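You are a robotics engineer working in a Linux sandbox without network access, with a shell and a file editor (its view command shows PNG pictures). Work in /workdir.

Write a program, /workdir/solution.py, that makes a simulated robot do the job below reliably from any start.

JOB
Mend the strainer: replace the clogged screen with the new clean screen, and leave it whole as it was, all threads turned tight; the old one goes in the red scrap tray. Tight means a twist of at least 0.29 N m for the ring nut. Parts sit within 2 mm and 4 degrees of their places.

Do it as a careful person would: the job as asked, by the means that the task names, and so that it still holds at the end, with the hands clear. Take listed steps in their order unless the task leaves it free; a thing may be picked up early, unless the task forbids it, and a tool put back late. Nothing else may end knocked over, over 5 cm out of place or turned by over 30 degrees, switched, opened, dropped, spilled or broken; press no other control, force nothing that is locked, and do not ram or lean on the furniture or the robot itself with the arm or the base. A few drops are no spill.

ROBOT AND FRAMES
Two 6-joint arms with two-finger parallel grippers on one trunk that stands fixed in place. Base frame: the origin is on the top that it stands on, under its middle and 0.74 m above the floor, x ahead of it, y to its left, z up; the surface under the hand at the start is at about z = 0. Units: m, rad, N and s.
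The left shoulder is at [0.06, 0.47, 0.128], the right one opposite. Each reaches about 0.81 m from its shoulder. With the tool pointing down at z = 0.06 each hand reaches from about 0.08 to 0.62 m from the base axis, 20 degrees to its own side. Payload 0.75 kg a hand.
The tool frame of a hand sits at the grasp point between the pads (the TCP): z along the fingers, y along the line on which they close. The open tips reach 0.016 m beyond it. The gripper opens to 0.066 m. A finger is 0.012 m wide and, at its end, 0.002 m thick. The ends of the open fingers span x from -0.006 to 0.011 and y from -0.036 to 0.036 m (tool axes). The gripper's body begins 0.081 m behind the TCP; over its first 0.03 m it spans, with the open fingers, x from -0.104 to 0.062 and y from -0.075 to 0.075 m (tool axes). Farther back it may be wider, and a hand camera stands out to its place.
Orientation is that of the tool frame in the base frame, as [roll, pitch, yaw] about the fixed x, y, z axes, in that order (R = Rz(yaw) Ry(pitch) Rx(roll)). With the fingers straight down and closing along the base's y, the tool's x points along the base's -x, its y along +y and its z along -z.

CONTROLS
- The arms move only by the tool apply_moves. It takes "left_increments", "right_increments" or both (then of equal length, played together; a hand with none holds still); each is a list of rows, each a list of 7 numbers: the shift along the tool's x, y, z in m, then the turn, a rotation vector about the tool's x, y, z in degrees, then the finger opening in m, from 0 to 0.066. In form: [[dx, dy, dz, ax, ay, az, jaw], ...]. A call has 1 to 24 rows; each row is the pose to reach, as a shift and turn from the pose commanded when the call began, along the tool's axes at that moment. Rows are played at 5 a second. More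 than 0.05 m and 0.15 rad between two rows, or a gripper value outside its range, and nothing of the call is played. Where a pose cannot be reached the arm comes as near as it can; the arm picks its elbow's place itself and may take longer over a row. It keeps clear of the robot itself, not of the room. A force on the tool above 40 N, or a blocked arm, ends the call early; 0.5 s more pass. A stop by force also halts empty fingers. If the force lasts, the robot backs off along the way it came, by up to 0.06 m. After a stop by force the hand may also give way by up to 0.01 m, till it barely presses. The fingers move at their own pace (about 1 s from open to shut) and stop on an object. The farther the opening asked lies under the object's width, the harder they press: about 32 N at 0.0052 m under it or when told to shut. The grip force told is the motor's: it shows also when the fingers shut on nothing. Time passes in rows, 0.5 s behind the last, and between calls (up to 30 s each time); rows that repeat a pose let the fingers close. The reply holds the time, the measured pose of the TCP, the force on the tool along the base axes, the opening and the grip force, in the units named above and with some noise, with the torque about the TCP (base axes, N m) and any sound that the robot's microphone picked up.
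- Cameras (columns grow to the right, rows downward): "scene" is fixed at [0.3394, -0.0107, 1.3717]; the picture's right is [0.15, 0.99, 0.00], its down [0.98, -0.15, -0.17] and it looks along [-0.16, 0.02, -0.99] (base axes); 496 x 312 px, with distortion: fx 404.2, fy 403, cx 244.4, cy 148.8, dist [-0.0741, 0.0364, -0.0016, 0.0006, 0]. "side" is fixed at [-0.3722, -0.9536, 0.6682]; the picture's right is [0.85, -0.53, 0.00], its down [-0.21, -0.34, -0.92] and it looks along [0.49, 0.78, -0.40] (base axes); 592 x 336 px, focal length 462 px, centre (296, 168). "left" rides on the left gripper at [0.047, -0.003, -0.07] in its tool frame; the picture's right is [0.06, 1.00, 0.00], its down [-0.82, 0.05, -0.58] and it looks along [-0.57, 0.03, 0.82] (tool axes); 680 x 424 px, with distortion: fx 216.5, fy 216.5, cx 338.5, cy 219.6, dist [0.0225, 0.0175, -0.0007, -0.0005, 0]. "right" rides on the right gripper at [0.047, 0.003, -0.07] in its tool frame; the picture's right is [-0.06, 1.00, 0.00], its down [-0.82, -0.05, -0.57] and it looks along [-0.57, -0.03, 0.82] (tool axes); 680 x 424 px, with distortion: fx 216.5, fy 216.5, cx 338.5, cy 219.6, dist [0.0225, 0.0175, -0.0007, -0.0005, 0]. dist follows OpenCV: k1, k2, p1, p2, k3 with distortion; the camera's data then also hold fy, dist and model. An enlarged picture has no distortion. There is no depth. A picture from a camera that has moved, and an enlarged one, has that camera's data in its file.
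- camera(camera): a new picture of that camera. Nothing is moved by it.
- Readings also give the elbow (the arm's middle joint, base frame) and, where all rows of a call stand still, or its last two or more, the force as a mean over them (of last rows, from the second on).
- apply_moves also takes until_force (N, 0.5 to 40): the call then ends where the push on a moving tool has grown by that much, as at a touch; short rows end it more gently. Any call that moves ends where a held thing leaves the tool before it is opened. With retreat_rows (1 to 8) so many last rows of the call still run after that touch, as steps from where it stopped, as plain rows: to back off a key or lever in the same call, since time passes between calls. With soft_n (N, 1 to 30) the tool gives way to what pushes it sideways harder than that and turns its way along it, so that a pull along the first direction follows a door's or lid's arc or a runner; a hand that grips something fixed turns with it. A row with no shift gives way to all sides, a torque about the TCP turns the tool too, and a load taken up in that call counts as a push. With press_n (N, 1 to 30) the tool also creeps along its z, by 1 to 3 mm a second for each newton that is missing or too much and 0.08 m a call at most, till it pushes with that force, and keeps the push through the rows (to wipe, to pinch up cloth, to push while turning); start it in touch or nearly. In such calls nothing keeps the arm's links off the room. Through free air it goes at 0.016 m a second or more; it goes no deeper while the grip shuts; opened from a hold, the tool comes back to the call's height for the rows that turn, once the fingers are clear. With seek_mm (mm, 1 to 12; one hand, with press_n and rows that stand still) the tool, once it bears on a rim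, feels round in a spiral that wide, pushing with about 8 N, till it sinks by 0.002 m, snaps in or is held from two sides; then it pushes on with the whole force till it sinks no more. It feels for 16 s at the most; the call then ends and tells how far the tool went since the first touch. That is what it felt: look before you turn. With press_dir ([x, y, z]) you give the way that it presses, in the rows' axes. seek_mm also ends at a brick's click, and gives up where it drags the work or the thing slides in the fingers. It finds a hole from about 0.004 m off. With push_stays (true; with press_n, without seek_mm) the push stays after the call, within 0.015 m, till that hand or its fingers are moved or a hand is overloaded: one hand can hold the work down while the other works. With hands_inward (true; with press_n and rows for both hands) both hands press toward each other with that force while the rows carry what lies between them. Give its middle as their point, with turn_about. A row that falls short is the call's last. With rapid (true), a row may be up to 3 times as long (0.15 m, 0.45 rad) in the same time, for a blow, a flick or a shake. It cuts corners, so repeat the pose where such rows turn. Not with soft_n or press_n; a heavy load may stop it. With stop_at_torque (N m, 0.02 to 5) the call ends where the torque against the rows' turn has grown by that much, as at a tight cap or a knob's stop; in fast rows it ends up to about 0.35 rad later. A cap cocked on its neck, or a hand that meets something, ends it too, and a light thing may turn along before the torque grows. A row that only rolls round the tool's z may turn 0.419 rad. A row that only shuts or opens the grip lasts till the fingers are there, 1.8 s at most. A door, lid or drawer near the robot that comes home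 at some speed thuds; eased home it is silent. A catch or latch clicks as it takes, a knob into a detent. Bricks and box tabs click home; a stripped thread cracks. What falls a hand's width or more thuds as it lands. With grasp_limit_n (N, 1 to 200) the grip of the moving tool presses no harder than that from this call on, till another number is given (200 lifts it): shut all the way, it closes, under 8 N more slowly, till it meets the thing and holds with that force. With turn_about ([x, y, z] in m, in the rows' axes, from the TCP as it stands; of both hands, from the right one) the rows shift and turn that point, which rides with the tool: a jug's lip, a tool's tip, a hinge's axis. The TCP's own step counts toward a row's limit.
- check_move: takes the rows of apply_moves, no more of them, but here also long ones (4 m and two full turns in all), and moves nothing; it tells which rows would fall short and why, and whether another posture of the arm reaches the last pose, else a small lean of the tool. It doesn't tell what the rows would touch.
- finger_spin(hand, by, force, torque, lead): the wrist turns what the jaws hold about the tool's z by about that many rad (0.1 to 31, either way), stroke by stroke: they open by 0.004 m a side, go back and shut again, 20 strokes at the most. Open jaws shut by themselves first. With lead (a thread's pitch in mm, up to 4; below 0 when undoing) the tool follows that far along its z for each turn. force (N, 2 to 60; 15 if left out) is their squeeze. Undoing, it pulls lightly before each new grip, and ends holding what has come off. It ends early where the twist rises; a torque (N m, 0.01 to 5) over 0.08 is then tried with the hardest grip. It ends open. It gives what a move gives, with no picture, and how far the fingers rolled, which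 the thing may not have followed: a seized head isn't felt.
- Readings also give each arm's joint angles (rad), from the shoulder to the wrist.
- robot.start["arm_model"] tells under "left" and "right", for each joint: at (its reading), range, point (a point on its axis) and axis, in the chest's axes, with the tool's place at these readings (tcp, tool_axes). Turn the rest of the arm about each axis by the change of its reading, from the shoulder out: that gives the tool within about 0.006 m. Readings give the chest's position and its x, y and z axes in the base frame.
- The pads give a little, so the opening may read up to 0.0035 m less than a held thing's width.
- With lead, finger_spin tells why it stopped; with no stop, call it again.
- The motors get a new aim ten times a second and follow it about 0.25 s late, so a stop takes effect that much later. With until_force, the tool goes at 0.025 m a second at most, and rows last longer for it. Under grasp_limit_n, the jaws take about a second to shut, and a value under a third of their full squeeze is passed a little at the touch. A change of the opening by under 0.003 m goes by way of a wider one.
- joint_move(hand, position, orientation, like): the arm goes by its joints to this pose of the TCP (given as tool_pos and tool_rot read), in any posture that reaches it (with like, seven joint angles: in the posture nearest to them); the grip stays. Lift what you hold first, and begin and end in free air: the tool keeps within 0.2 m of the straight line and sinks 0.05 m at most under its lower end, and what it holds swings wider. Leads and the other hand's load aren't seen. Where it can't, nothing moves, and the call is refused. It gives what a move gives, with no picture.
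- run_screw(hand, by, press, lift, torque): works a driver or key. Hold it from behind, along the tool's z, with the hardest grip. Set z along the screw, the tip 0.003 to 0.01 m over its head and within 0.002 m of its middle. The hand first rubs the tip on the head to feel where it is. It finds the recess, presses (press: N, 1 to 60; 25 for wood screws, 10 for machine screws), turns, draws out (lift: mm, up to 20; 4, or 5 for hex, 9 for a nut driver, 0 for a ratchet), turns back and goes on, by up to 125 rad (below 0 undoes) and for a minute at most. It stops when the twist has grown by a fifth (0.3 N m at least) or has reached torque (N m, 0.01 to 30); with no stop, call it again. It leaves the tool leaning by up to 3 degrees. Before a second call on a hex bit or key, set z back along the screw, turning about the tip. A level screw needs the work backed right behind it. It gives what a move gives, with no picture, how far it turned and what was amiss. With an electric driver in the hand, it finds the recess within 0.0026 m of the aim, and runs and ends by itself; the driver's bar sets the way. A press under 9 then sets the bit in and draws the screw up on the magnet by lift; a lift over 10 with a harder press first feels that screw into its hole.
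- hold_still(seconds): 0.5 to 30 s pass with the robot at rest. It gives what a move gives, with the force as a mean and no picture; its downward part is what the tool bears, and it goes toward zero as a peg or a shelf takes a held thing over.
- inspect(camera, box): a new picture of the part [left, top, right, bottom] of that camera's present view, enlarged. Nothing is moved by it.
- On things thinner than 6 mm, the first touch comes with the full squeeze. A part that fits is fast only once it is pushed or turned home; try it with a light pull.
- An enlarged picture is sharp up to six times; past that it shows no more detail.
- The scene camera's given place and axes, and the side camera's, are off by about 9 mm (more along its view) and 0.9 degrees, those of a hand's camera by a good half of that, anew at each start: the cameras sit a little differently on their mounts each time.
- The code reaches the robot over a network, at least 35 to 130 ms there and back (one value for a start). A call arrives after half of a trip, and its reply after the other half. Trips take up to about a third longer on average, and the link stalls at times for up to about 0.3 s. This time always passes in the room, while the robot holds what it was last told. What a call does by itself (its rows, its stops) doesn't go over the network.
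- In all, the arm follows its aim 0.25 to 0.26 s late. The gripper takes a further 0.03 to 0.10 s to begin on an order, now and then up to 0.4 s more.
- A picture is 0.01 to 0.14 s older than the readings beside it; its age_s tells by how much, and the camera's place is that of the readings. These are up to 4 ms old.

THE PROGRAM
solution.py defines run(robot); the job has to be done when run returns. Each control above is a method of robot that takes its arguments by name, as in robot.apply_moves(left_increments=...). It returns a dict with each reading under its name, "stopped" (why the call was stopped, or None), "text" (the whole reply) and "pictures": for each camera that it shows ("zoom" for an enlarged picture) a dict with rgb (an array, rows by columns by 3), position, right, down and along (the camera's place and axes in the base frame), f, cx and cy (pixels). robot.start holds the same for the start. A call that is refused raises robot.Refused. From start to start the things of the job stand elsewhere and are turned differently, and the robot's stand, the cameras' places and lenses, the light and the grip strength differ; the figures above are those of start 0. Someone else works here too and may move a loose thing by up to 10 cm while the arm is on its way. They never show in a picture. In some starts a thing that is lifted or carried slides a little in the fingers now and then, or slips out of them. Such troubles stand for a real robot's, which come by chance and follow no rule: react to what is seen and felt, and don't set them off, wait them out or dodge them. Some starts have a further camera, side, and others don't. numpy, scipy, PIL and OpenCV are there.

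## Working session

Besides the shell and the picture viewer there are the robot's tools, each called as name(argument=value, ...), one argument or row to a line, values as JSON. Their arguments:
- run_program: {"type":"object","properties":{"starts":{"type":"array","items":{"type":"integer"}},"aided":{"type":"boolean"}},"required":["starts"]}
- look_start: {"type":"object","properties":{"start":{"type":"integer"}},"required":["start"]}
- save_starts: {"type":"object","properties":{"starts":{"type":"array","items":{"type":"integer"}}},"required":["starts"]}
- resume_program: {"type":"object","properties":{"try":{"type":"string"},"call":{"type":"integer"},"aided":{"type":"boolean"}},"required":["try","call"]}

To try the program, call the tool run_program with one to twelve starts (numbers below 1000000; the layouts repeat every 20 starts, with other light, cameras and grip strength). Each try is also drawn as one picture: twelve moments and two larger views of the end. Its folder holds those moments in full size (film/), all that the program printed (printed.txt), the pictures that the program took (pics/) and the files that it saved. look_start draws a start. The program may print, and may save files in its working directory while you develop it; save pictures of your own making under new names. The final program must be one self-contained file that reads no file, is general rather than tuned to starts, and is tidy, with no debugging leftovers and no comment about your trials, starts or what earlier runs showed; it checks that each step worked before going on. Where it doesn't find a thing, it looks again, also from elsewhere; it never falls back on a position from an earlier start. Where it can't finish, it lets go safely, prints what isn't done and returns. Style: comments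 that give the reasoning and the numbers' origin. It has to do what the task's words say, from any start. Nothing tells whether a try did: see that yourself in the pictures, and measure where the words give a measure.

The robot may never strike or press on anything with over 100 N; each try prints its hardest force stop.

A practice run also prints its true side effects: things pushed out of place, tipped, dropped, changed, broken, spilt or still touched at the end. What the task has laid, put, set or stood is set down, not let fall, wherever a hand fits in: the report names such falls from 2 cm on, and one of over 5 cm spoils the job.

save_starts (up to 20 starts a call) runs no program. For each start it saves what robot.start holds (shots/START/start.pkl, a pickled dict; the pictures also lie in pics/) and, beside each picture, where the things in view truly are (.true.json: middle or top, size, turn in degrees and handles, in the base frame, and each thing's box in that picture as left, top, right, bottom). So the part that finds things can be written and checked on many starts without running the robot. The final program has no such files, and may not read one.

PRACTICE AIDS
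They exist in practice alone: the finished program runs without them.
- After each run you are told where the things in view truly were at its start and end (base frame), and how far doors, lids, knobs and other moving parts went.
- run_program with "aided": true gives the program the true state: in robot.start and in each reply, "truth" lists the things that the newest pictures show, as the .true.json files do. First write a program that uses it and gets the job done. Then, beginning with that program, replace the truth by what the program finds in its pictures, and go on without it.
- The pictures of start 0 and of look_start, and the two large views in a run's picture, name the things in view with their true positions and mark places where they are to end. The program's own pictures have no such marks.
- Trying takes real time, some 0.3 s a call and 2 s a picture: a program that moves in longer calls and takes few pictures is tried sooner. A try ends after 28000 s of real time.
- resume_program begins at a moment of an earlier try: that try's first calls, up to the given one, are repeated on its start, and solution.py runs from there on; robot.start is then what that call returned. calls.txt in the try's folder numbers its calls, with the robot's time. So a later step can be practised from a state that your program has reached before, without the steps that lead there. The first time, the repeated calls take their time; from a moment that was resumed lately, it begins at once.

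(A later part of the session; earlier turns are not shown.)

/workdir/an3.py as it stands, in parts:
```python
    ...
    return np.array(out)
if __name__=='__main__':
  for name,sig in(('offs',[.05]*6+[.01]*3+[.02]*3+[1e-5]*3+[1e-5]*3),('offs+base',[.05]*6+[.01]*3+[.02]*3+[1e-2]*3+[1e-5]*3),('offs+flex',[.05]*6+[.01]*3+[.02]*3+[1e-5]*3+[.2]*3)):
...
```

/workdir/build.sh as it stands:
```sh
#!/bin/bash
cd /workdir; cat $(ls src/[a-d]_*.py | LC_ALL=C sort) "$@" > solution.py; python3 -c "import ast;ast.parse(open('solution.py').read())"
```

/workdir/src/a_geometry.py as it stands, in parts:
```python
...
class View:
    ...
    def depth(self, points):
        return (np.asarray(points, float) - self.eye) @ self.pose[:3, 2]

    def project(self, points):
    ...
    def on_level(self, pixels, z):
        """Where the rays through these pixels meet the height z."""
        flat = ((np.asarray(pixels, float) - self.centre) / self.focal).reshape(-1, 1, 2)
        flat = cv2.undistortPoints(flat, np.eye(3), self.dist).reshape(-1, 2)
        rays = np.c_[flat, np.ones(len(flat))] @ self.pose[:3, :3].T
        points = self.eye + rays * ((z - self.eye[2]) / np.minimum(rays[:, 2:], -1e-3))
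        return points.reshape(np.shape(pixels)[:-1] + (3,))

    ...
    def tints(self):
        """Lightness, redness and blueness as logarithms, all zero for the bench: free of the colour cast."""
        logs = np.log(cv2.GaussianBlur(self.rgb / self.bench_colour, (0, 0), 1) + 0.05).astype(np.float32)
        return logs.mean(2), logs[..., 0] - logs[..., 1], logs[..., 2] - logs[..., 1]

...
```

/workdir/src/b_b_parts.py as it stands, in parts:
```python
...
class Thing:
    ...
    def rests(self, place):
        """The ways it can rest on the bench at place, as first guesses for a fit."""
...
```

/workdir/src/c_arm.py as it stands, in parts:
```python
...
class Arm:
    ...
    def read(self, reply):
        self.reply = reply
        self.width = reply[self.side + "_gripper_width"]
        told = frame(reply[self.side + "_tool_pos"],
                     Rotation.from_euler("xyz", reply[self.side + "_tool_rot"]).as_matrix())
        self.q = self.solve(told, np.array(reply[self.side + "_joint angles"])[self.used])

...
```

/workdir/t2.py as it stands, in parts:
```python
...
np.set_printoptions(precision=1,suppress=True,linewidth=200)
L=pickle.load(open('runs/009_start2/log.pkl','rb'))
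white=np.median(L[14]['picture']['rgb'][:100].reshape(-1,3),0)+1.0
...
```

```bash
cd /workdir; cat src/d_job.py
```

```text
# ---------------------------------------------------------------- the job

STRAINER = "strainer"
# Heights of the parts' middles over the bench, as measured on the whole strainer.
SCREEN_SEATED, NUT_TIGHT, NUT_LOOSE = 66 * MM, 46 * MM, 55 * MM
LEAD = 3 * MM                   # the thread's pitch: three turns from tight to loose
STROKE = 150 * DEG
NUT_GRIP = 9 * MM               # over the nut's middle: the fingertips end 2 mm above its lower edge
HOVER = 0.06                    # over a grip: the fingertips clear the thing's top by 2 cm
TRAY_FLOOR = 4 * MM
SPINS = np.arange(0, 360, 15) * DEG
# How far a thing may be off in a fit (m and rad): in the fingers, where it can slide and pivot
# about the closing axis, and on the strainer's head.
IN_HAND = np.r_[3 * MM, 1 * MM, 4 * MM, 1.5 * DEG, 8 * DEG, 1 * DEG]
ON_HEAD = np.r_[[3 * MM] * 3, [4 * DEG] * 3]


class Job:

    def __init__(self, robot):
        self.robot = robot
        self.arms = [Arm(robot, side) for side in ("left", "right")]
        self.room = Room()
        self.scene = View(robot.start["pictures"]["scene"])
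        self.scene.bench_colour = bench_colour(self.scene)
        self.plate = None
        self.turner = None          # the arm nearer the strainer, which works the nut
        self.places = {}            # where each loose thing was last seen

    # -- looking

    def scene_picture(self, points=None):
        if points is None:
            picture = self.robot.camera(camera="scene")["pictures"]["scene"]
        else:
            picture = enlarged(self.robot, "scene", self.scene, points)
        return View(picture, bench_colour=self.scene.bench_colour)

    def cameras(self):
        """Ways to take a picture, one after the other: first as things stand, then from new places."""
        yield self.scene_picture
        for arm in self.arms:
            yield arm.picture
        for x, y, yaw in ((0.2, 0.3, -50), (0.14, 0.12, 0), (0.14, 0.14, -150), (0.12, 0.25, 60)):
            for arm in self.arms:
                if arm.load is None:
                    side = np.sign(arm.shoulder[1])
                    self.travel(arm, arm.lookout(np.array([x, side * y]), 0.29, side * yaw * DEG))
                    yield arm.picture
                    self.travel(arm, arm.rest)
            yield self.scene_picture

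    def find(self, thing):
        """Where the thing rests on the bench."""
        for picture in self.cameras():
            for place in candidates(picture(), thing)[:3]:
                half = thing.radius + 0.04
                pose = recognise(picture(around(upright(place, 0), (half, half), (0, 0.06))), thing, place)
                if pose is not None:
                    self.remember(thing, pose)
                    return pose
        raise Failed(f"the {thing.name} is nowhere to be seen")

    def remember(self, thing, pose):
        self.places[thing] = pose
        self.room.note_thing(thing, pose)

    def forget(self, thing):
        self.places.pop(thing, None)
        self.room.posts.pop(thing.name, None)

    def note_strainer(self, height):
        self.room.note(STRAINER, self.plate, [([0, 0, 0], 0.03, height)]
                       + [([0, y, 0], 0.04, 0.036) for y in (-0.045, 0, 0.045)])

    def on_head(self, z):
        return raised(self.plate, z)

    def survey(self):
        """Find the strainer, calibrate both arms on its screws and map the bench."""
        shots = []
        for arm in self.arms:
            shots.append((arm, arm.q, arm.lens.picture))
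            arm.move(arm.rest)      # back toward the shoulder, away from whatever stands ahead
            view = arm.picture()
            arm.bench_colour = bench_colour(view)
            shots.append((arm, arm.q, view.picture))
            for yaw in (-50, 50, -100, None):
                if arm.calibrate_mount():
                    break
                if yaw is None:
                    raise Failed(f"the {arm.side} camera does not show its fingers clearly")
                arm.move(downward(arm.rest[:2, 3], arm.rest[2, 3], np.sign(arm.shoulder[1]) * yaw * DEG))
        self.find_strainer()
        for arm in sorted(self.arms, key=lambda arm: arm is not self.turner):
            shots += self.calibrate(arm)
            arm.go(arm.sweep(arm.q, arm.posture(at_height(arm.lookout(self.plate[:2, 3], 0.24, 0.0), 0.24)))
                   + arm.sweep(arm.posture(arm.lookout(self.plate[:2, 3], 0.24, 0.0)), arm.posture(arm.rest)))
        for arm, q, picture in shots:
            self.room.carve(View(picture, arm.pose_at(q) @ arm.mount, arm.bench_colour))
        self.note_strainer(0.11)
        self.find(TRAY)
        self.find(CLEAN)

    def find_strainer(self):
        tried = []
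        for picture in self.cameras():
            for place in candidates(picture(), COVER)[:3]:
                if sum(norm(place - other) < 0.04 for other in tried) > 1:
                    continue
                tried.append(place)
                arm = min(self.arms, key=lambda arm: norm(arm.shoulder[:2] - place))
                arm.go(arm.sweep(arm.q, arm.posture(arm.lookout(place - [0.02, 0], 0.29, 0.0))))
                seen = search_plate(arm.picture(around(upright(place, 0), (0.09, 0.09), (0, 0.04))), place)
                if seen is not None:
                    self.plate = upright(seen[:2, 3], 0, np.arctan2(seen[1, 0], seen[0, 0]))
                    self.turner = arm
                    return
                arm.move(arm.rest)
        raise Failed("the strainer is nowhere to be seen")

    def calibrate(self, arm):
        """Fit the arm to sightings of the plate in several postures. Gives whole pictures taken there."""
        shots, side = [], np.sign(arm.shoulder[1])
        # Shift from the plate (m), height (m) and the camera's heading from the arm's own (degrees).
        for x, y, z, yaw in ((-0.02, 0, 0.25, 70), (-0.03, 0.07, 0.21, 10), (-0.01, -0.03, 0.2, -70),
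                             (0, 0.01, 0.16, 0), (-0.02, 0.03, 0.17, 90), (0, 0, 0.17, -90), (0, 0.04, 0.18, 40)):
            if len(arm.sightings) == 4:
                break
            place = self.plate[:2, 3]
            pose = arm.lookout(place + [x, side * y], z, arm.bearing(place) + side * yaw * DEG)
            arm.go(arm.sweep(arm.q, arm.posture(pose)))
            shots.append((arm, arm.q, arm.picture().picture))
            half = 0.072 if arm.sightings else 0.095
            seen = search_plate(arm.picture(around(self.plate, (half - 0.025, half), (0, 0.04))), place)
            if seen is not None:
                if seen[:3, 0] @ self.plate[:3, 0] < 0:     # the plate looks the same turned about
                    seen = seen @ upright([0, 0], 0, np.pi)
                arm.sightings.append((arm.q, inverse(seen) @ arm.pose))
                self.plate = arm.calibrate(self.plate, plate_is_known=arm is not self.turner)
        if len(arm.sightings) < 2:
            raise Failed(f"the {arm.side} camera does not show the strainer's screws")
        return shots

    # -- planning

    def slim_points(self, arm):
        points = finger_points(arm.jaw if arm.load is None else arm.load.width)
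        return points if arm.load is None else np.vstack([points, apply(arm.held, arm.load.points[::10])])

    def travel(self, arm, goal):
        """Go to goal by the lowest way that keeps clear, if need be by way of the resting place."""
        for other in self.arms:
            if other is not arm and other.load is None and apart(other.pose, other.rest) > 0.05:
                self.travel(other, other.rest)
        ways = []
        for z in (0.0, 0.12, 0.15, 0.19, 0.24):
            for detour in ([], [arm.posture(at_height(arm.rest, max(z, 0.15)))]):
                try:
                    path = arm.line(arm.q, at_height(arm.pose, max(z, arm.pose[2, 3])))
                    over = arm.posture(at_height(goal, max(z, goal[2, 3])))
                    if over is None:
                        continue
                    for q in detour + [over]:
                        path += arm.sweep(path[-1], q)
                    path += arm.line(over, goal)
                except Failed:
                    continue
                crowding = self.room.crowding([arm.pose_at(q) for q in path], self.slim_points(arm), floor=0.0)
                ways.append((crowding.max() + z + 0.3 * len(detour), path))
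            if ways and min(cost for cost, _ in ways) < z + 0.03:
                break
        if not ways:
            raise Failed(f"the {arm.side} arm finds no way to {goal[:3, 3].round(3)}")
        arm.go(min(ways, key=lambda way: way[0])[1])

    def best_pose(self, arm, poses, without, hover=HOVER):
        """The cost and the best of these tool poses that the arm reaches, also from above."""
        costs = self.room.crowding(poses, finger_points(OPEN), without)
        # The arm gives way most easily across its own plane, and a held part pivots most easily
        # along the tool's x: with the two together, the arm yields before the part does.
        costs += [0.15 * abs(pose[:2, 0] @ heading(arm.bearing(pose[:3, 3]))) for pose in poses]
        for k in np.argsort(costs):
            if all(arm.posture(raised(poses[k], up)) is not None for up in (hover, 0)):
                return costs[k], poses[k]
        return np.inf, None

    def plan_grip(self, thing, pose, goal, arms):
        """The arm and its pose to take the thing from pose such that it can also bring it to goal."""
        without, plans = self.beside(thing, pose), []
        for pitch in np.array([0, 10, 20, 30, 40]) * DEG:
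            for arm in arms:
                grips = [downward(pose[:2, 3], pose[2, 3] + thing.grip, yaw, pitch) for yaw in SPINS]
                cost, grip = self.best_pose(arm, grips, without)
                if grip is not None:
                    held = inverse(grip) @ pose
                    cost += self.best_pose(arm, self.holds(goal, held), self.beside(thing, goal))[0]
                    plans.append((cost + (pitch / (25 * DEG)) ** 2 + 0.1 * (arm is not self.turner), arm, grip))
            if plans and min(plan[0] for plan in plans) < ((pitch + 10 * DEG) / (25 * DEG)) ** 2:
                break
        cost, arm, grip = min(plans, key=lambda plan: plan[0], default=(np.inf, None, None))
        if cost == np.inf:
            raise Failed(f"no arm can bring the {thing.name} where it belongs")
        return arm, grip

    @staticmethod
    def holds(goal, held):
        """The tool poses that put a round thing, held like this, at goal."""
        return [goal @ upright([0, 0], 0, spin) @ inverse(held) for spin in SPINS]

    def beside(self, thing, pose):
        """The obstacles that don't count for a hand that is at work on the thing there."""
        return (thing.name, STRAINER) if self.at_strainer(pose) else (thing.name,)

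    def at_strainer(self, pose):
        return apart(pose, self.plate) < 0.012

    # -- handling

    def examine(self, arm, thing, pose):
        """The thing's pose from close by, given roughly where it is; None if it is not there."""
        if self.at_strainer(pose):
            view = arm.sight(self.plate, around(pose, (thing.radius + 0.008,) * 2, (-thing.half, thing.half + 0.005)))
            seen, badness = track(view, thing, thing.points, pose, ON_HEAD, 8 * MM)
            return seen if badness < 0.5 else None
        half = max(thing.radius, thing.half) + 0.025
        view = arm.picture(around(upright(pose[:2, 3], 0), (half, half), (0, 0.06)))
        return recognise(view, thing, pose[:2, 3])

    def pick(self, thing, pose, goal, arms):
        """Take the thing, which was last seen at pose, and lift it. Gives the arm that holds it."""
        arm, grip = self.plan_grip(thing, self.lifted(thing, pose), goal, arms)
        self.travel(arm, raised(grip, HOVER))
        for height in (0.025, 0.0, 0.0):
            seen = self.examine(arm, thing, pose)
            if seen is None or apart(seen, pose) > 0.025 or abs(lean(seen) - lean(pose)) > 30 * DEG:
                arm.move(raised(grip, HOVER))
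                raise Mishap(f"the {thing.name} is not where it was")
            grip[:2, 3] += seen[:2, 3] - pose[:2, 3]
            pose = seen
            arm.settle(raised(grip, height), within=(1.5 if height else 0.8) * MM)
        arm.set_jaw(0.0)
        if abs(arm.width - thing.width) > 4 * MM:
            raise Mishap(f"the fingers did not close on the {thing.name}")
        arm.load, arm.held = thing, inverse(arm.pose) @ self.lifted(thing, pose)
        self.forget(thing)
        return arm

    def lifted(self, thing, pose):
        """The pose that the coloured part would have if it hung on the gripped part where that stands."""
        if thing is not COVER:
            return pose
        return upright(pose[:2, 3], NUT_TIGHT if self.at_strainer(pose) else thing.half - thing.sink)

    def check_hold(self, arm, view=None):
        """Measure how the load sits in the fingers."""
        thing = arm.load
        if abs(arm.width - thing.width) > 5 * MM:
            raise Mishap(f"the {thing.name} slipped out of the fingers")
        if view is None:
            view = arm.picture(self.load_box(arm))
        change, badness = track(view.posed(arm.mount), thing, apply(arm.held, thing.points), np.eye(4), IN_HAND,
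                                12 * MM)
        if badness > 0.55:
            raise Mishap(f"the {thing.name} has shifted too far in the fingers")
        arm.held = change @ arm.held

    @staticmethod
    def load_box(arm):
        thing = arm.load
        return around(arm.pose @ arm.held, (thing.radius + 0.008,) * 2, (-thing.half - 0.01, thing.half + 0.006))

    def put(self, arm, goal, heights):
        """Set the load down at goal, aligning it by sight at each of these heights above, and let go."""
        thing, precise = arm.load, self.at_strainer(goal)
        _, tool = self.best_pose(arm, self.holds(goal, arm.held), self.beside(thing, goal), heights[0])
        if tool is None:
            raise Mishap(f"the {arm.side} arm cannot put the {thing.name} down as it is held")
        goal = tool @ arm.held
        self.travel(arm, raised(tool, heights[0]))
        for height in heights:
            for look in range(4):
                arm.settle(raised(goal, height) @ inverse(arm.held), (0.6 if precise else 2) * MM, 0.035)
                self.check_hold(arm, arm.sight(self.plate, self.load_box(arm)) if precise else None)
                miss = difference(raised(goal, height), arm.pose @ arm.held)
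                if norm(miss[:2]) < (1.0 if precise else 4) * MM and norm(miss[3:5]) < 2.5 * DEG:
                    break
        tool = goal @ inverse(arm.held)
        arm.move(raised(tool, -1 * MM), pace=2 * MM)
        short = arm.pose[2, 3] - tool[2, 3]
        arm.relax()
        if short > 3 * MM:
            arm.move(raised(tool, heights[0]), pace=5 * MM)
            raise Mishap(f"the {thing.name} did not go all the way down")
        arm.load = None
        arm.set_jaw(OPEN)

    def parking_place(self, arm):
        """A bare spot near the strainer on this arm's side."""
        x, y = np.meshgrid(np.arange(-0.2, 0.21, 0.01), np.arange(-0.25, 0.26, 0.01))
        spots = self.plate[:3, 3] + np.stack([x, y, 0 * x + 0.01], -1).reshape(-1, 3)
        reach = norm(spots[:, :2] - arm.shoulder[:2])
        score = (np.minimum(self.room.clearance(spots), 0.09) - 0.1 * norm(spots - self.plate[:3, 3])
                 - 0.1 * abs(reach - 0.3) - (reach < 0.22) - (reach > 0.5))
        return spots[score.argmax(), :2]

    # -- the nut

    def stroke_range(self):
        """The headings between which the hand turns on the nut with most room around it."""
        arm = self.turner
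        yaws = arm.bearing(self.plate[:3, 3]) + np.arange(-150, 151, 15) * DEG
        poses = [downward(self.plate[:2, 3], NUT_TIGHT + NUT_GRIP, yaw) for yaw in yaws]
        costs = self.room.crowding(poses, finger_points(OPEN), (STRAINER,)) + 0.01 * abs(yaws - yaws.mean())
        low = yaws[np.convolve(costs, np.ones(round(STROKE / (15 * DEG)) + 1), "valid").argmin()]
        return low, low + STROKE

    def look_at_nut(self, z):
        """The nut's pose on the head, expected with its middle at z."""
        seen = self.examine(self.turner, COVER, self.on_head(z))
        if seen is None:
            raise Mishap("the ring nut is not on the strainer")
        return seen

    def at_nut(self, z, yaw):
        return downward(self.plate[:2, 3], z + NUT_GRIP, yaw)

    def reach_nut(self, z, yaw):
        """Come down over the bowl; the open fingers have only 3.5 mm to spare beside the nut."""
        arm = self.turner
        self.travel(arm, raised(self.at_nut(z, yaw), 0.08))
        for height in (0.08, 0.03):
            arm.settle(raised(self.at_nut(z, yaw), height), 1 * MM)
            seen = self.look_at_nut(z)
        arm.settle(raised(self.at_nut(z, yaw), 0.03))
        arm.settle(self.at_nut(z, yaw), pace=6 * MM)
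        return seen

    def grip_nut(self, z, yaw, force):
        arm = self.turner
        arm.move(self.at_nut(z, yaw))
        arm.settle(self.at_nut(z, yaw), 1 * MM)
        arm.set_jaw(0.0, grasp_limit_n=force)
        if abs(arm.width - 58 * MM) > 3 * MM:
            raise Mishap("the fingers did not close on the ring nut")

    def roll(self, angle, rise, pace=0.11, **options):
        """Turn the gripped nut about the vertical. Gives the angle turned and why it stopped, if it did."""
        arm = self.turner
        before = arm.pose
        stop = arm.play(arm.line(arm.aim, nudged(arm.aimed, np.r_[0, 0, rise, 0, 0, angle]), turn_pace=pace),
                        blind=True, **options)
        return difference(arm.pose, before)[5], stop

    def release_nut(self):
        self.turner.relax()
        self.turner.set_jaw(OPEN, grasp_limit_n=200)

    def unscrew(self, z, turns):
        arm, (low, high) = self.turner, self.stroke_range()
        self.reach_nut(z, low)
        while turns > 0:
            self.grip_nut(z, low, 200)
            rise = min(LEAD * STROKE / (2 * np.pi), NUT_LOOSE - z)
            angle, stop = self.roll(STROKE, rise)
            self.release_nut()
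            if stop:
                raise Mishap(f"undoing the ring nut was stopped: {stop}")
            z, turns = z + rise, turns - angle / (2 * np.pi)
            self.look_at_nut(z)
        arm.move(raised(arm.pose, 0.07))

    def screw_on(self):
        arm, (low, high) = self.turner, self.stroke_range()
        z = NUT_LOOSE
        self.reach_nut(z, high)
        for stroke in range(14):
            self.grip_nut(z, high, 200)
            angle, stop = self.roll(-STROKE, -2 * MM, 0.025 if z < NUT_TIGHT + 2.8 * MM else 0.11, stop_at_torque=0.2)
            print("stroke", round(z * 1000, 1), round(angle / DEG), stop, arm.reply[arm.side + "_wrist_torque"][2])
            if stop:
                break
            self.release_nut()
            z = self.look_at_nut(z)[2, 3]
        for step in range(16):
            angle, _ = self.roll(-0.012, 0)
            arm.read(self.robot.hold_still(seconds=0.6))
            print("  ", round(angle / DEG, 1), arm.reply[arm.side + "_wrist_torque"][2], end="")
            if arm.reply[arm.side + "_wrist_torque"][2] > 0.6:
                break
        self.release_nut()
        print("\nnut", self.look_at_nut(z)[2, 3])
        arm.move(raised(arm.pose, 0.08))

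    # -- the steps

    def take_cover_off(self):
        self.unscrew(NUT_TIGHT, 3.4)
        goal = upright(self.parking_place(self.turner), COVER.half - COVER.sink)
        arm = self.pick(COVER, self.on_head(NUT_LOOSE), goal, [self.turner])
        arm.move(raised(arm.pose, 0.068), pace=6 * MM)
        self.note_strainer(0.095)
        self.check_hold(arm)
        self.put(arm, goal, [0.025])
        self.remember(COVER, raised(goal, COVER.sink))
        arm.move(raised(arm.pose, HOVER))

    def scrap_clogged(self):
        goal = upright(self.places[TRAY][:2, 3], TRAY_FLOOR + CLOGGED.half)
        arm = self.pick(CLOGGED, self.on_head(SCREEN_SEATED), goal, self.arms)
        arm.move(raised(arm.pose, 0.03), pace=5 * MM)
        self.note_strainer(0.047)
        self.put(arm, goal, [0.05])
        arm.move(raised(arm.pose, HOVER))

    def seat_clean(self):
        goal = self.on_head(SCREEN_SEATED)
        arm = self.pick(CLEAN, self.find(CLEAN), goal, self.arms)
        arm.move(raised(arm.pose, 0.03), pace=8 * MM)
        self.check_hold(arm)
        self.put(arm, goal, [0.03, 0.015])
        self.note_strainer(0.095)
        arm.move(raised(arm.pose, HOVER), pace=8 * MM)
        self.examine(arm, CLEAN, goal)

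    def put_cover_on(self):
        goal = self.on_head(NUT_TIGHT)
        arm = self.pick(COVER, self.places[COVER], goal, [self.turner])
        arm.move(raised(arm.pose, 0.03), pace=8 * MM)
        self.check_hold(arm)
        self.put(arm, goal, [0.068, 0.018])
        self.note_strainer(0.11)
        arm.move(raised(arm.pose, 0.05), pace=8 * MM)


def run(robot):
    job = Job(robot)
    job.survey()
    job.take_cover_off()
    job.scrap_clogged()
    job.seat_clean()
    job.put_cover_on()
    job.screw_on()
    job.travel(job.turner, job.turner.rest)
```

```bash
cd /workdir; cat dev.py; cat runs/012_start2/trace.txt
```

```text
import pickle,time,inspect as _insp
np.set_printoptions(precision=1,suppress=True,linewidth=200)
LOG=[];STATE=dict(truth={},t=0,n=0);OUT=open('trace.txt','w')
def note(*a): print('%.0f #%d'%(STATE['t'],STATE['n']),*a,file=OUT,flush=True)
class Spy:
    def __init__(s,r): s.r=r; s.start=r.start; s.Refused=r.Refused; s.see(r.start)
    def see(s,rep):
        STATE['t']=rep.get('time',STATE['t'])
        if rep.get('truth'): STATE['truth']={t['name']:t for t in rep['truth']}
        if rep.get('stopped'): note('STOP',rep['stopped'])
        extra=[l for l in rep['text'].split('\n') if 'sound' in l or 'heard' in l]
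        if extra: note('SOUND',extra,[k for k in rep if not k.startswith(('left','right'))])
    def __getattr__(s,n):
        f=getattr(s.r,n)
        def g(**k):
            rep=f(**k); STATE['n']+=1; s.see(rep); return rep
        return g
TN={'clean screen':'clean screen','clogged screen':'clogged screen','bowl with its nut':'ring nut','scrap tray':'scrap tray'}
def tru(thing):
    t=STATE['truth'].get(TN[thing.name]); return '' if t is None else ('true',np.array(t['centre'])*1000,t.get('tilt'))
def store(tag,view,**k):
    ok,png=cv2.imencode('.png',view.rgb); pic={a:b for a,b in view.picture.items() if a!='rgb'}
    e=dict(tag=tag,png=png,picture=pic,pose=view.pose,white=view.bench_colour,fingers=view.fingers,truth=STATE['truth'],n=STATE['n'],plate=STATE.get('job') and STATE['job'].plate,**k)
    with open('log.pkl','ab') as f: pickle.dump(e,f)
    STATE['k']=STATE.get('k',-1)+1; return STATE['k']
_track,_recognise,_refine,_search,_cand=track,recognise,refine_plate,search_plate,candidates
def track(view,thing,points,pose,spread,reach):
    p,b=_track(view,thing,points,pose,spread,reach)
    if _insp.stack()[1].function!='recognise':
        k=store('track',view,thing=thing.name,points=points,start=pose,spread=spread,reach=reach,result=p,badness=b)
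        note('[%d] track'%k,thing.name[:7],'d',difference(p,pose)[:3]*1000,difference(p,pose)[3:]/DEG,'at',p[:3,3]*1000,'bad %.2f'%b,*tru(thing))
    else: STATE['b']=b
    return p,b
def recognise(view,thing,near):
    STATE['b']=9; p=_recognise(view,thing,near); k=store('recognise',view,thing=thing.name,near=near,result=p)
    note('[%d] recog'%k,thing.name[:7],None if p is None else (p[:3,3]*1000,round(float(lean(p)/DEG))),'bad %.2f'%STATE['b'],*tru(thing)); return p
def refine_plate(view,plate,spread,reach=3*MM):
    p,n=_refine(view,plate,spread,reach)
    if _insp.stack()[1].function=='sight': note('   sight',n,difference(p,plate)[:3]*1000,difference(p,plate)[3:]/DEG)
    return p,n
def search_plate(view,place):
    p=_search(view,place); k=store('search',view,place=place,result=p); note('[%d] search'%k,place*1000,None if p is None else p[:3,3]*1000); return p
def candidates(view,thing):
    c=_cand(view,thing); k=store('cand',view,thing=thing.name,result=c); note('[%d] cand'%k,thing.name[:7],(np.array(c[:3])*1000).round().tolist(),*tru(thing)); return c
def _wrap(cls,name,after=None):
    f=getattr(cls,name)
    def g(self,*a,**k):
        if cls is Job: STATE['job']=self
        if after is None: note('==',name)
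        r=f(self,*a,**k)
        if after: after(self,r,*a)
        return r
    setattr(cls,name,g)
def pose_s(p): return '%s yaw %.0f pitch %.0f'%(p[:3,3]*1000,np.arctan2(p[0,1],p[1,1])/-DEG,lean(p)/DEG)
for n in('survey','take_cover_off','scrap_clogged','seat_clean','put_cover_on','screw_on','unscrew','put','pick','find'):
    if hasattr(Job,n): _wrap(Job,n)
_wrap(Job,'travel',lambda j,r,arm,g:note('travel',arm.side,pose_s(g),'miss',difference(g,arm.pose)[:3]*1000))
_wrap(Job,'stroke_range',lambda j,r:note('range',np.array(r)/DEG))
_wrap(Job,'calibrate',lambda j,r,arm:note('calib',arm.side,len(arm.sightings),arm.calibration[:6]/DEG,arm.calibration[6:]*1000,j.plate[:3,3]*1000,'mount',difference(arm.mount,arm.told_mount)[:3]*1000))
_wrap(Arm,'set_jaw',lambda a,r,w:note('jaw',a.side,pose_s(a.pose),'w %.1f'%(a.width*1000),a.reply[a.side+'_grip_force']))
_wrap(Arm,'settle',lambda a,r,g,*x:note('   settle',difference(g,a.pose)[:3]*1000))
_run=run
def run(robot):
    t=time.process_time()
    try: _run(Spy(robot))
    finally:
        j=STATE.get('job'); note('cpu',time.process_time()-t)
        if j: pickle.dump(dict(solid=np.packbits(j.room.solid),posts=j.room.posts),open('room.pkl','wb'))
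0 #0 == survey
7 #7 [0] cand bowl wi [[-82.0, -226.0], [452.0, -13.0], [216.0, 69.0]] true [200.  80.  46.] 0
11 #9 [1] search [ -82.3 -225.7] None
19 #12 [2] search [451.8 -13.4] None
26 #15 [3] search [215.8  68.8] [210.7  82.8   3.1]
28 #18 [4] search [210.7  82.8] [210.1  82.4   2.8]
32 #21 [5] search [199.1  77.2] [197.8  75.9  -0.1]
36 #24 [6] search [199.   76.8] [196.5  76.3  -0.2]
41 #27 [7] search [197.9  77.9] [197.2  77.6  -0.3]
41 #27 calib left 4 [-0.   0.1  0.2  1.6 -0.2  0.4] [ 0.   0.  -0.8] [197.6  77.6   0. ] mount [  9.9  -2.1 -12.7]
51 #31 [8] search [197.6  77.6] [184.6  92.    4.1]
55 #34 [9] search [197.6  77.6] [198.4  76.5   0.1]
59 #37 [10] search [197.6  77.6] [199.8  78.2  -0.1]
64 #40 [11] search [197.6  77.6] [196.9  77.3   0.1]
64 #40 calib right 4 [ 0.9  0.1 -0.2 -2.8  1.8  1.7] [ 0.2  1.4 -3. ] [197.6  77.6   0. ] mount [ 2.2 -6.2 -1.4]
72 #42 == find
72 #43 [12] cand scrap t [[366.0, -220.0]] true [ 350. -210.   18.] 0
72 #44 [13] recog scrap t None bad 0.55 true [ 350. -210.   18.] 0
72 #45 [14] cand scrap t [[329.0, -155.0], [466.0, 450.0]] true [ 350. -210.   18.] 0
72 #46 [15] recog scrap t (array([ 333.1, -204.2,   17.7]), 1) bad 0.39 true [ 350. -210.   18.] 0
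72 #46 == find
72 #47 [16] cand clean s [[116.0, 33.0]] true [103.  44.  28.] 0
72 #48 [17] recog clean s None bad 0.47 true [103.  44.  28.] 0
72 #49 [18] cand clean s [[114.0, 71.0]] true [103.  44.  28.] 0
72 #50 [19] recog clean s (array([101.3,  46.3,  26.9]), 1) bad 0.03 true [103.  44.  28.] 0
72 #50 == take_cover_off
72 #50 == unscrew
72 #50 range [-145.7    4.3]
84 #51 travel left [197.6  77.6 135. ] yaw -146 pitch 0 miss [-0.4 -2.5  5. ]
88 #54    settle [ 0.5  0.9 -0.5]
88 #55    sight 7 [-1.4 -0.1 -0.2] [-0.1  0.1 -0.1]
88 #55 [20] track bowl wi d [ 0.   0.3 -0.1] [ 1.6  1.8 -0.4] at [197.7  77.9  45.9] bad 0.29 true [200.  80.  46.] 0
94 #59    settle [ 0.3  1.2 -0.4]
94 #60    sight 6 [-0.8  0.8  0.1] [ 0.1  0.  -0.1]
94 #60 [21] track bowl wi d [-0.1  0.1 -0.6] [2.  0.9 0.7] at [197.6  77.8  45.4] bad 0.35 true [200.  80.  46.] 0
98 #62    settle [-0.   0.1 -0. ]
100 #63    settle [-0.  -0.2  1. ]
101 #64    settle [-0.4  0.3 -0.3]
103 #65 jaw left [199.2  76.3  55.7] yaw -146 pitch 0 w 57.5 28.8
112 #69 jaw left [199.1  77.3  57.3] yaw 4 pitch 0 w 65.8 0.1
112 #70    sight 5 [ 1.4 -1.4  0.1] [ 0.2 -0.2 -0. ]
112 #70 [22] track bowl wi d [ 0.3  0.1 -1.3] [-2.   7.3  0.7] at [198.   77.8  46. ] bad 0.56 true [200.  80.  47.] 0
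112 #70 cpu 16.822969265
```

```bash
cd /workdir; cat > lv.py <<'EOF'
"""lv.py RUN COLS WIDTH idx...  montage of log entries with overlays -> v/m.png"""
import sys,pickle,glob,numpy as np,cv2
def lib():
    ns={}; exec(''.join(open(f).read() for f in sorted(glob.glob('src/[a-d]_*.py'))),ns); return ns
def load(run):
    d=glob.glob('runs/%s*'%run)[0]; out=[]
    with open(d+'/log.pkl','rb') as f:
        while True:
            try: out.append(pickle.load(f))
            except EOFError: break
    return out
def view(S,e):
    p=dict(e['picture']); p['rgb']=cv2.imdecode(e['png'],1); return S['View'](p,e['pose'],e['white'],e['fingers'])
def things(S): return {t.name:t for t in (S['CLEAN'],S['CLOGGED'],S['COVER'],S['TRAY'])}
def draw(S,e):
    v=view(S,e); im=v.rgb[...,::-1].copy(); T=things(S)
    def hull(pts,c): cv2.polylines(im,[(cv2.convexHull(np.clip(v.project(pts),-3000,3000).astype(np.float32))*8).astype(np.int32)],True,c,1,cv2.LINE_AA,3)
    if e['tag']=='track':
        hull(S['apply'](e['start'],e['points']),(0,200,255)); hull(S['apply'](e['result'],e['points']),(0,255,0))
    if e['tag']=='recognise' and e['result'] is not None: hull(S['apply'](e['result'],T[e['thing']].points),(0,255,0))
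    if e['tag']=='cand':
        for k,p in enumerate(e['result']): cv2.circle(im,tuple(int(x) for x in v.project(np.r_[p,0.035])),8,(0,255,0) if k==0 else (0,0,255),1)
    if e['tag']=='search' and e['result'] is not None:
        for p in v.project(S['apply'](e['result'],S['SCREWS'])): cv2.circle(im,tuple(int(x) for x in p),8,(0,255,0),1)
    if e['tag'] in('track','recognise'):
        m=(T[e['thing']].colour(v)>1).astype(np.uint8); cv2.drawContours(im,cv2.findContours(m,cv2.RETR_LIST,cv2.CHAIN_APPROX_NONE)[0],-1,(255,0,255),1)
    for f in v.fingers: cv2.polylines(im,[f.astype(np.int32)],True,(255,255,255),1)
    return im
def montage(ims,cols,W,labels):
    H=int(W*0.75); rows=-(-len(ims)//cols); out=np.zeros((rows*H,cols*W,3),np.uint8)
    for k,(im,l) in enumerate(zip(ims,labels)):
        s=min(W/im.shape[1],H/im.shape[0]); im=cv2.resize(im,None,fx=s,fy=s,interpolation=cv2.INTER_AREA)[:H,:W]
        cv2.putText(im,l,(3,14),0,0.5,(0,0,0),3); cv2.putText(im,l,(3,14),0,0.5,(255,255,255),1)
        out[k//cols*H:k//cols*H+im.shape[0],k%cols*W:k%cols*W+im.shape[1]]=im
    cv2.imwrite('v/m.png',out)
if __name__=='__main__':
    S=lib(); ims=[];ls=[];L={}
    for a in sys.argv[4:]:
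        r,i=(a.split(':') if ':' in a else (sys.argv[1],a))
        if r not in L: L[r]=load(r)
        e=L[r][int(i)]; ims.append(draw(S,e)); ls.append('%s %s %s'%(a,e['tag'],e.get('thing','')[:7]))
    montage(ims,int(sys.argv[2]),int(sys.argv[3]),ls)
EOF
python3 lv.py 012 3 520 20 21 22 13 15 17 19 0 14
```

```text
(no output)
```

View /workdir/v/m.png

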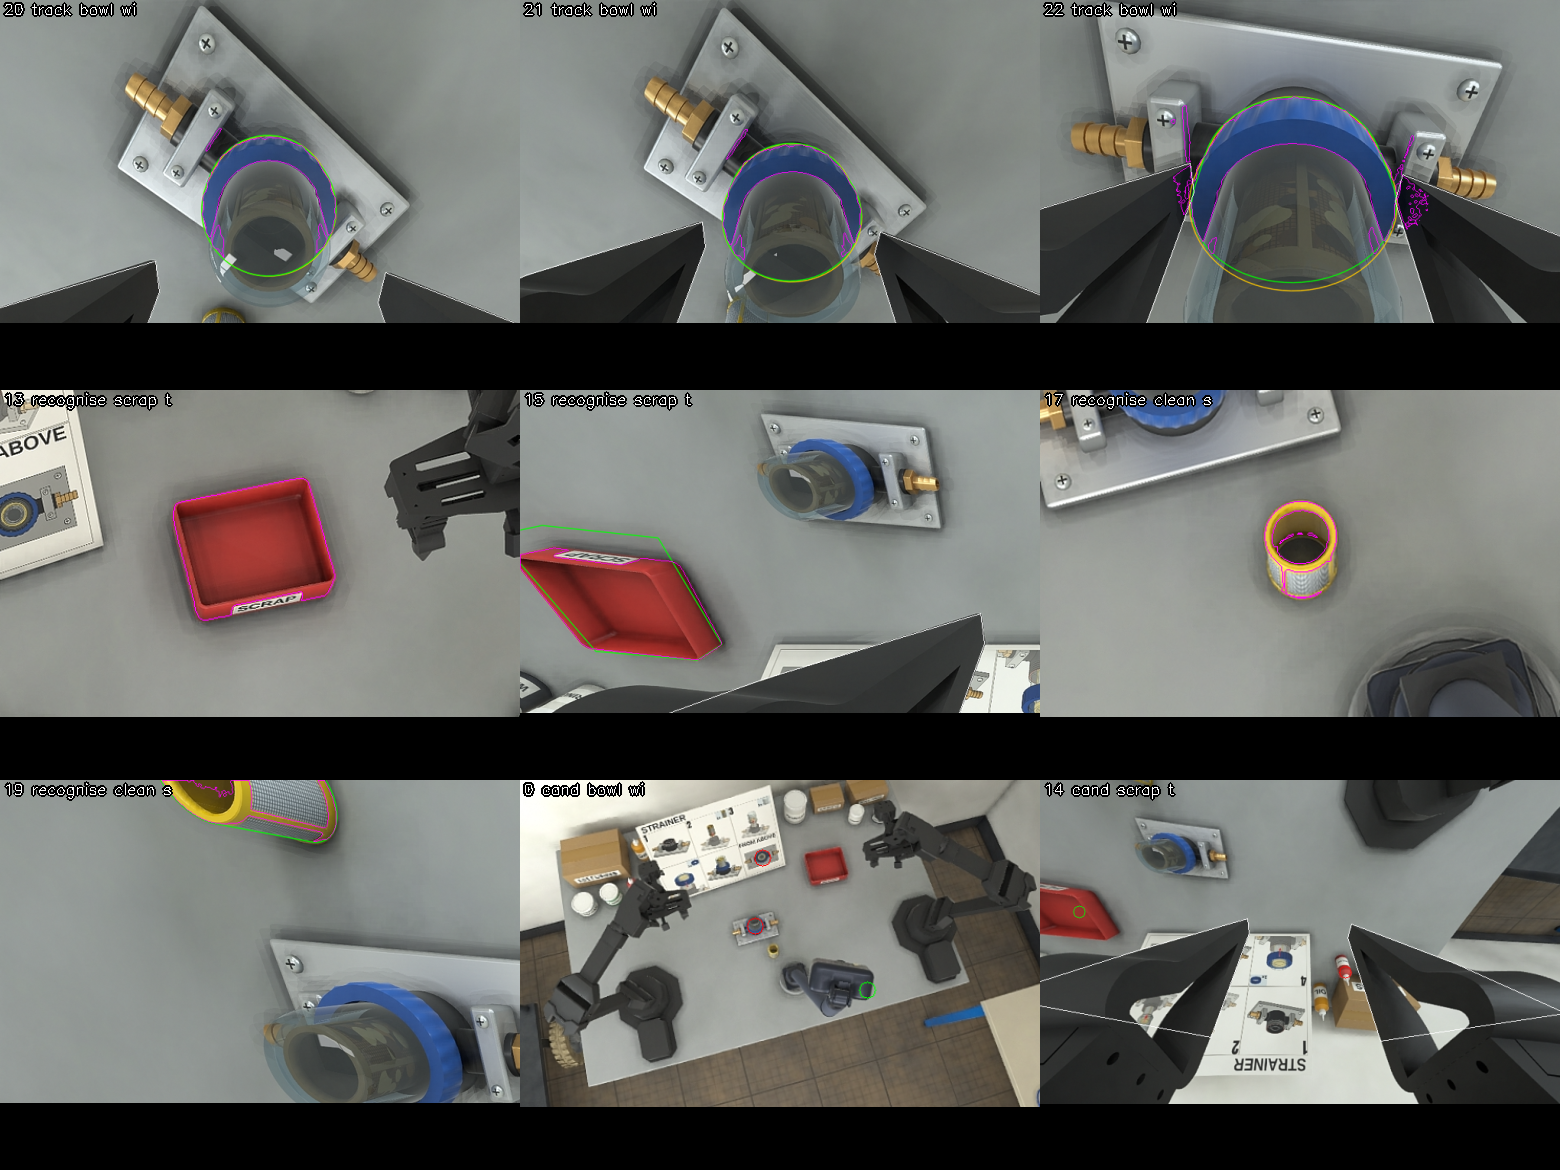

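```bash
cd /workdir
cat > t4.py <<'EOF'
import lv,numpy as np,cv2
S=lv.lib(); L=lv.load('012'); T=lv.things(S)
np.set_printoptions(precision=1,suppress=True,linewidth=200)
for i in (13,17):
    e=L[i]; v=lv.view(S,e); th=T[e['thing']]
    hull=S['patches'](v,th,1.0,7)[0]
    middle,reach=cv2.minEnclosingCircle(hull); place=v.on_level(middle,th.half)
    fits=[S['fit_outline'](v,hull,th.points,p,S['RESTING']) for p in th.rests(place)]
    p,b=min(fits,key=lambda f:f[1]); sc=v.depth(p[:3,3])/v.focal[0]
    print(v.size,sc*1000,b,p[:3,3]*1000,np.arctan2(p[1,0],p[0,0])*57.3)
    print(((v.project(S['apply'](p,th.points))@S['DIRECTIONS']).max(0)-(hull@S['DIRECTIONS']).max(0)-.5)*sc*1000)
for i in (20,22):
    v=lv.view(S,L[i]); b=v.tints[2]; print(np.histogram(b,np.arange(0.05,0.8,0.05))[0])
EOF
python3 t4.py; ls shots/2 shots/2/pics; python3 -c "
import json;d=json.load(open('/workdir/shots/2/pics/000_scene.true.json'));print(str(d)[:1500])"
```

```text
[496 312] 0.9870300316473021 0.5665495039494707 [ 371.8 -222.2   16.8] 87.80765836954484
[ 2.7  3.3  3.8  4.5  5.8  6.3  6.7  6.3  5.7  5.   4.3  3.6  4.9  5.4  5.8  6.1  6.2  6.   5.6  4.9  4.   2.5  0.7  1.6  1.4  0.1  0.5  0.7  0.8  0.6  0.5  0.1 -0.2 -0.7 -1.6 -2.3 -0.9 -0.3  0.2
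  0.8  1.2  1.4  1.6  1.2  0.7  0.3  0.1  1.5]
[496 312] 0.4737745223244436 0.20923669039340176 [120.2  32.3  27.9] 2.657579482573818
[ 0.1  1.6  3.2  3.6  2.5  1.5  0.8  0.2 -0.1 -0.2 -0.1 -0.1  0.  -0.1 -0.1  0.1  0.1  0.2  0.4  0.8  1.4  2.3  1.8  0.1 -0.1 -0.2 -0.2 -0.1 -0.1  0.  -0.1  0.1  0.1  0.1  0.1  0.1  0.4  0.1  0.1
 -0.  -0.  -0.   0.1 -0.  -0.1 -0.1 -0.1 -0.1]
[1503  931  738  543  550  575 1601 1710 2240  162    0    0    0    0]
[16882  2910  1844  1087   912   942  1089  1740  3100  7222  3845     0     0     0]
shots/2:
pics
start.pkl

shots/2/pics:
000_left.json
000_left.png
000_left.true.json
000_right.json
000_right.png
000_right.true.json
000_scene.json
000_scene.png
000_scene.true.json
000_side.json
000_side.png
000_side.true.json
{'time_s': 0.0, 'things': [{'name': 'clean screen', 'centre': [0.103, 0.044, 0.028], 'size': [0.032, 0.032, 0.056], 'yaw': -46.0, 'tilt': 0, 'foot_top_z': [0.0, 0.056], 'box': [237, 157, 246, 170]}, {'name': 'strainer bowl', 'centre': [0.2, 0.08, 0.071], 'size': [0.049, 0.049, 0.058], 'yaw': -90.0, 'tilt': 0, 'foot_top_z': [0.042, 0.1], 'box': [217, 128, 230, 144]}, {'name': 'ring nut', 'centre': [0.2, 0.08, 0.046], 'size': [0.059, 0.059, 0.018], 'yaw': -90.0, 'tilt': 0, 'foot_top_z': [0.037, 0.055], 'box': [215, 131, 233, 147]}, {'name': 'clogged screen', 'centre': [0.2, 0.08, 0.066], 'size': [0.032, 0.032, 0.056], 'yaw': -90.0, 'tilt': 0, 'foot_top_z': [0.038, 0.094], 'box': [218, 129, 229, 143]}, {'name': 'red scrap tray', 'top': [0.35, -0.21, 0.004], 'size': [0.12, 0.1], 'yaw': -93.0}, {'name': 'leaflet', 'centre': [0.476, 0.137, 0.133], 'size': [0.42, 0.193, 0.265], 'yaw': -86.0, 'tilt': 0, 'foot_top_z': [0.0, 0.265], 'box': [110, 5, 253, 118]}, {'name': 'scrap tray', 'centre': [0.35, -0.21, 0.018], 'size': [0.13, 0.11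, 0.035], 'yaw': -93.0, 'tilt': 0, 'foot_top_z': [0.0, 0.035], 'box': [271, 64, 313, 100]}, {'name': 'descaler tub', 'centre': [0.585, -0.165, 0.048], 'size': [0.076, 0.076, 0.096], 'yaw': -99.0, 'tilt': 0, 'foot_top_z': [0.0, 0.096], 'box': [252, 10, 273, 42]}, {'name': 'spring tub', 'centre': [0.51, -0.37, 0.03], 'size': [0.048, 0.048, 0.06], 'yaw': -106.0, 'tilt': 0, 'foot_top_z': [0.0, 0.06], 'box': [314, 23, 328, 36]}, {'name': 'sealant bottle', 'centr
```

```bash
cd /workdir; cat > t4.py <<'EOF'
import lv,numpy as np,cv2
from scipy.optimize import least_squares
S=lv.lib(); L=lv.load('012'); T=lv.things(S); D=S['DIRECTIONS']
np.set_printoptions(precision=1,suppress=True,linewidth=200)
def box(a,b,r,h,t):
    ring=r*D.T; c=np.sign(D.T+1e-9)
    return np.vstack([np.c_[ring+c*[a-r-k,b-r-k],np.full(48,z)] for z,k in((0,t),(h,0))])
e=L[13]; v=lv.view(S,e); hull=S['patches'](v,S['TRAY'],1.0,7)[0]; seen=(hull@D).max(0)+.5
def res(x): return (v.project(S['apply'](S['upright'](x[:2]/1000,0,x[2]),box(*x[3:6]/1000,.035,x[6]/1000)))@D).max(0)-seen
f=least_squares(res,[371,-222,1.53,62,52,5,0]); print(f.x,f.fun)
im=v.rgb[60:250,140:350,::-1]; e=L[17]; v2=lv.view(S,e); y=S['yellow'](v2)
a=cv2.resize(v2.rgb[90:210,220:320,::-1],None,fx=5,fy=5); b=cv2.resize(np.clip(y[90:210,220:320]*100,0,255).astype(np.uint8),None,fx=5,fy=5)
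cv2.imwrite('v/m.png',np.hstack([cv2.resize(im,(663,600)),a,cv2.cvtColor(b,cv2.COLOR_GRAY2BGR)]))
EOF
python3 t4.py
```

```text
[ 373.9 -221.9    1.5   65.3   55.1    7.4    1.5] [ 0.4  0.2  0.  -0.1 -0.9 -0.5 -0.  -0.2 -0.2 -0.2  0.  -0.2  0.2  0.1  0.1  0.2  0.3  0.4  0.6  0.5  0.6  0.2 -0.4  0.1 -0.7 -0.8 -0.3 -0.2 -0.2 -0.2 -0.1 -0.1  0.1  0.2  0.1 -0.2  0.3  0.1  0.1
  0.1  0.2  0.2  0.4  0.1 -0.1 -0.2 -0.   0.2]
```

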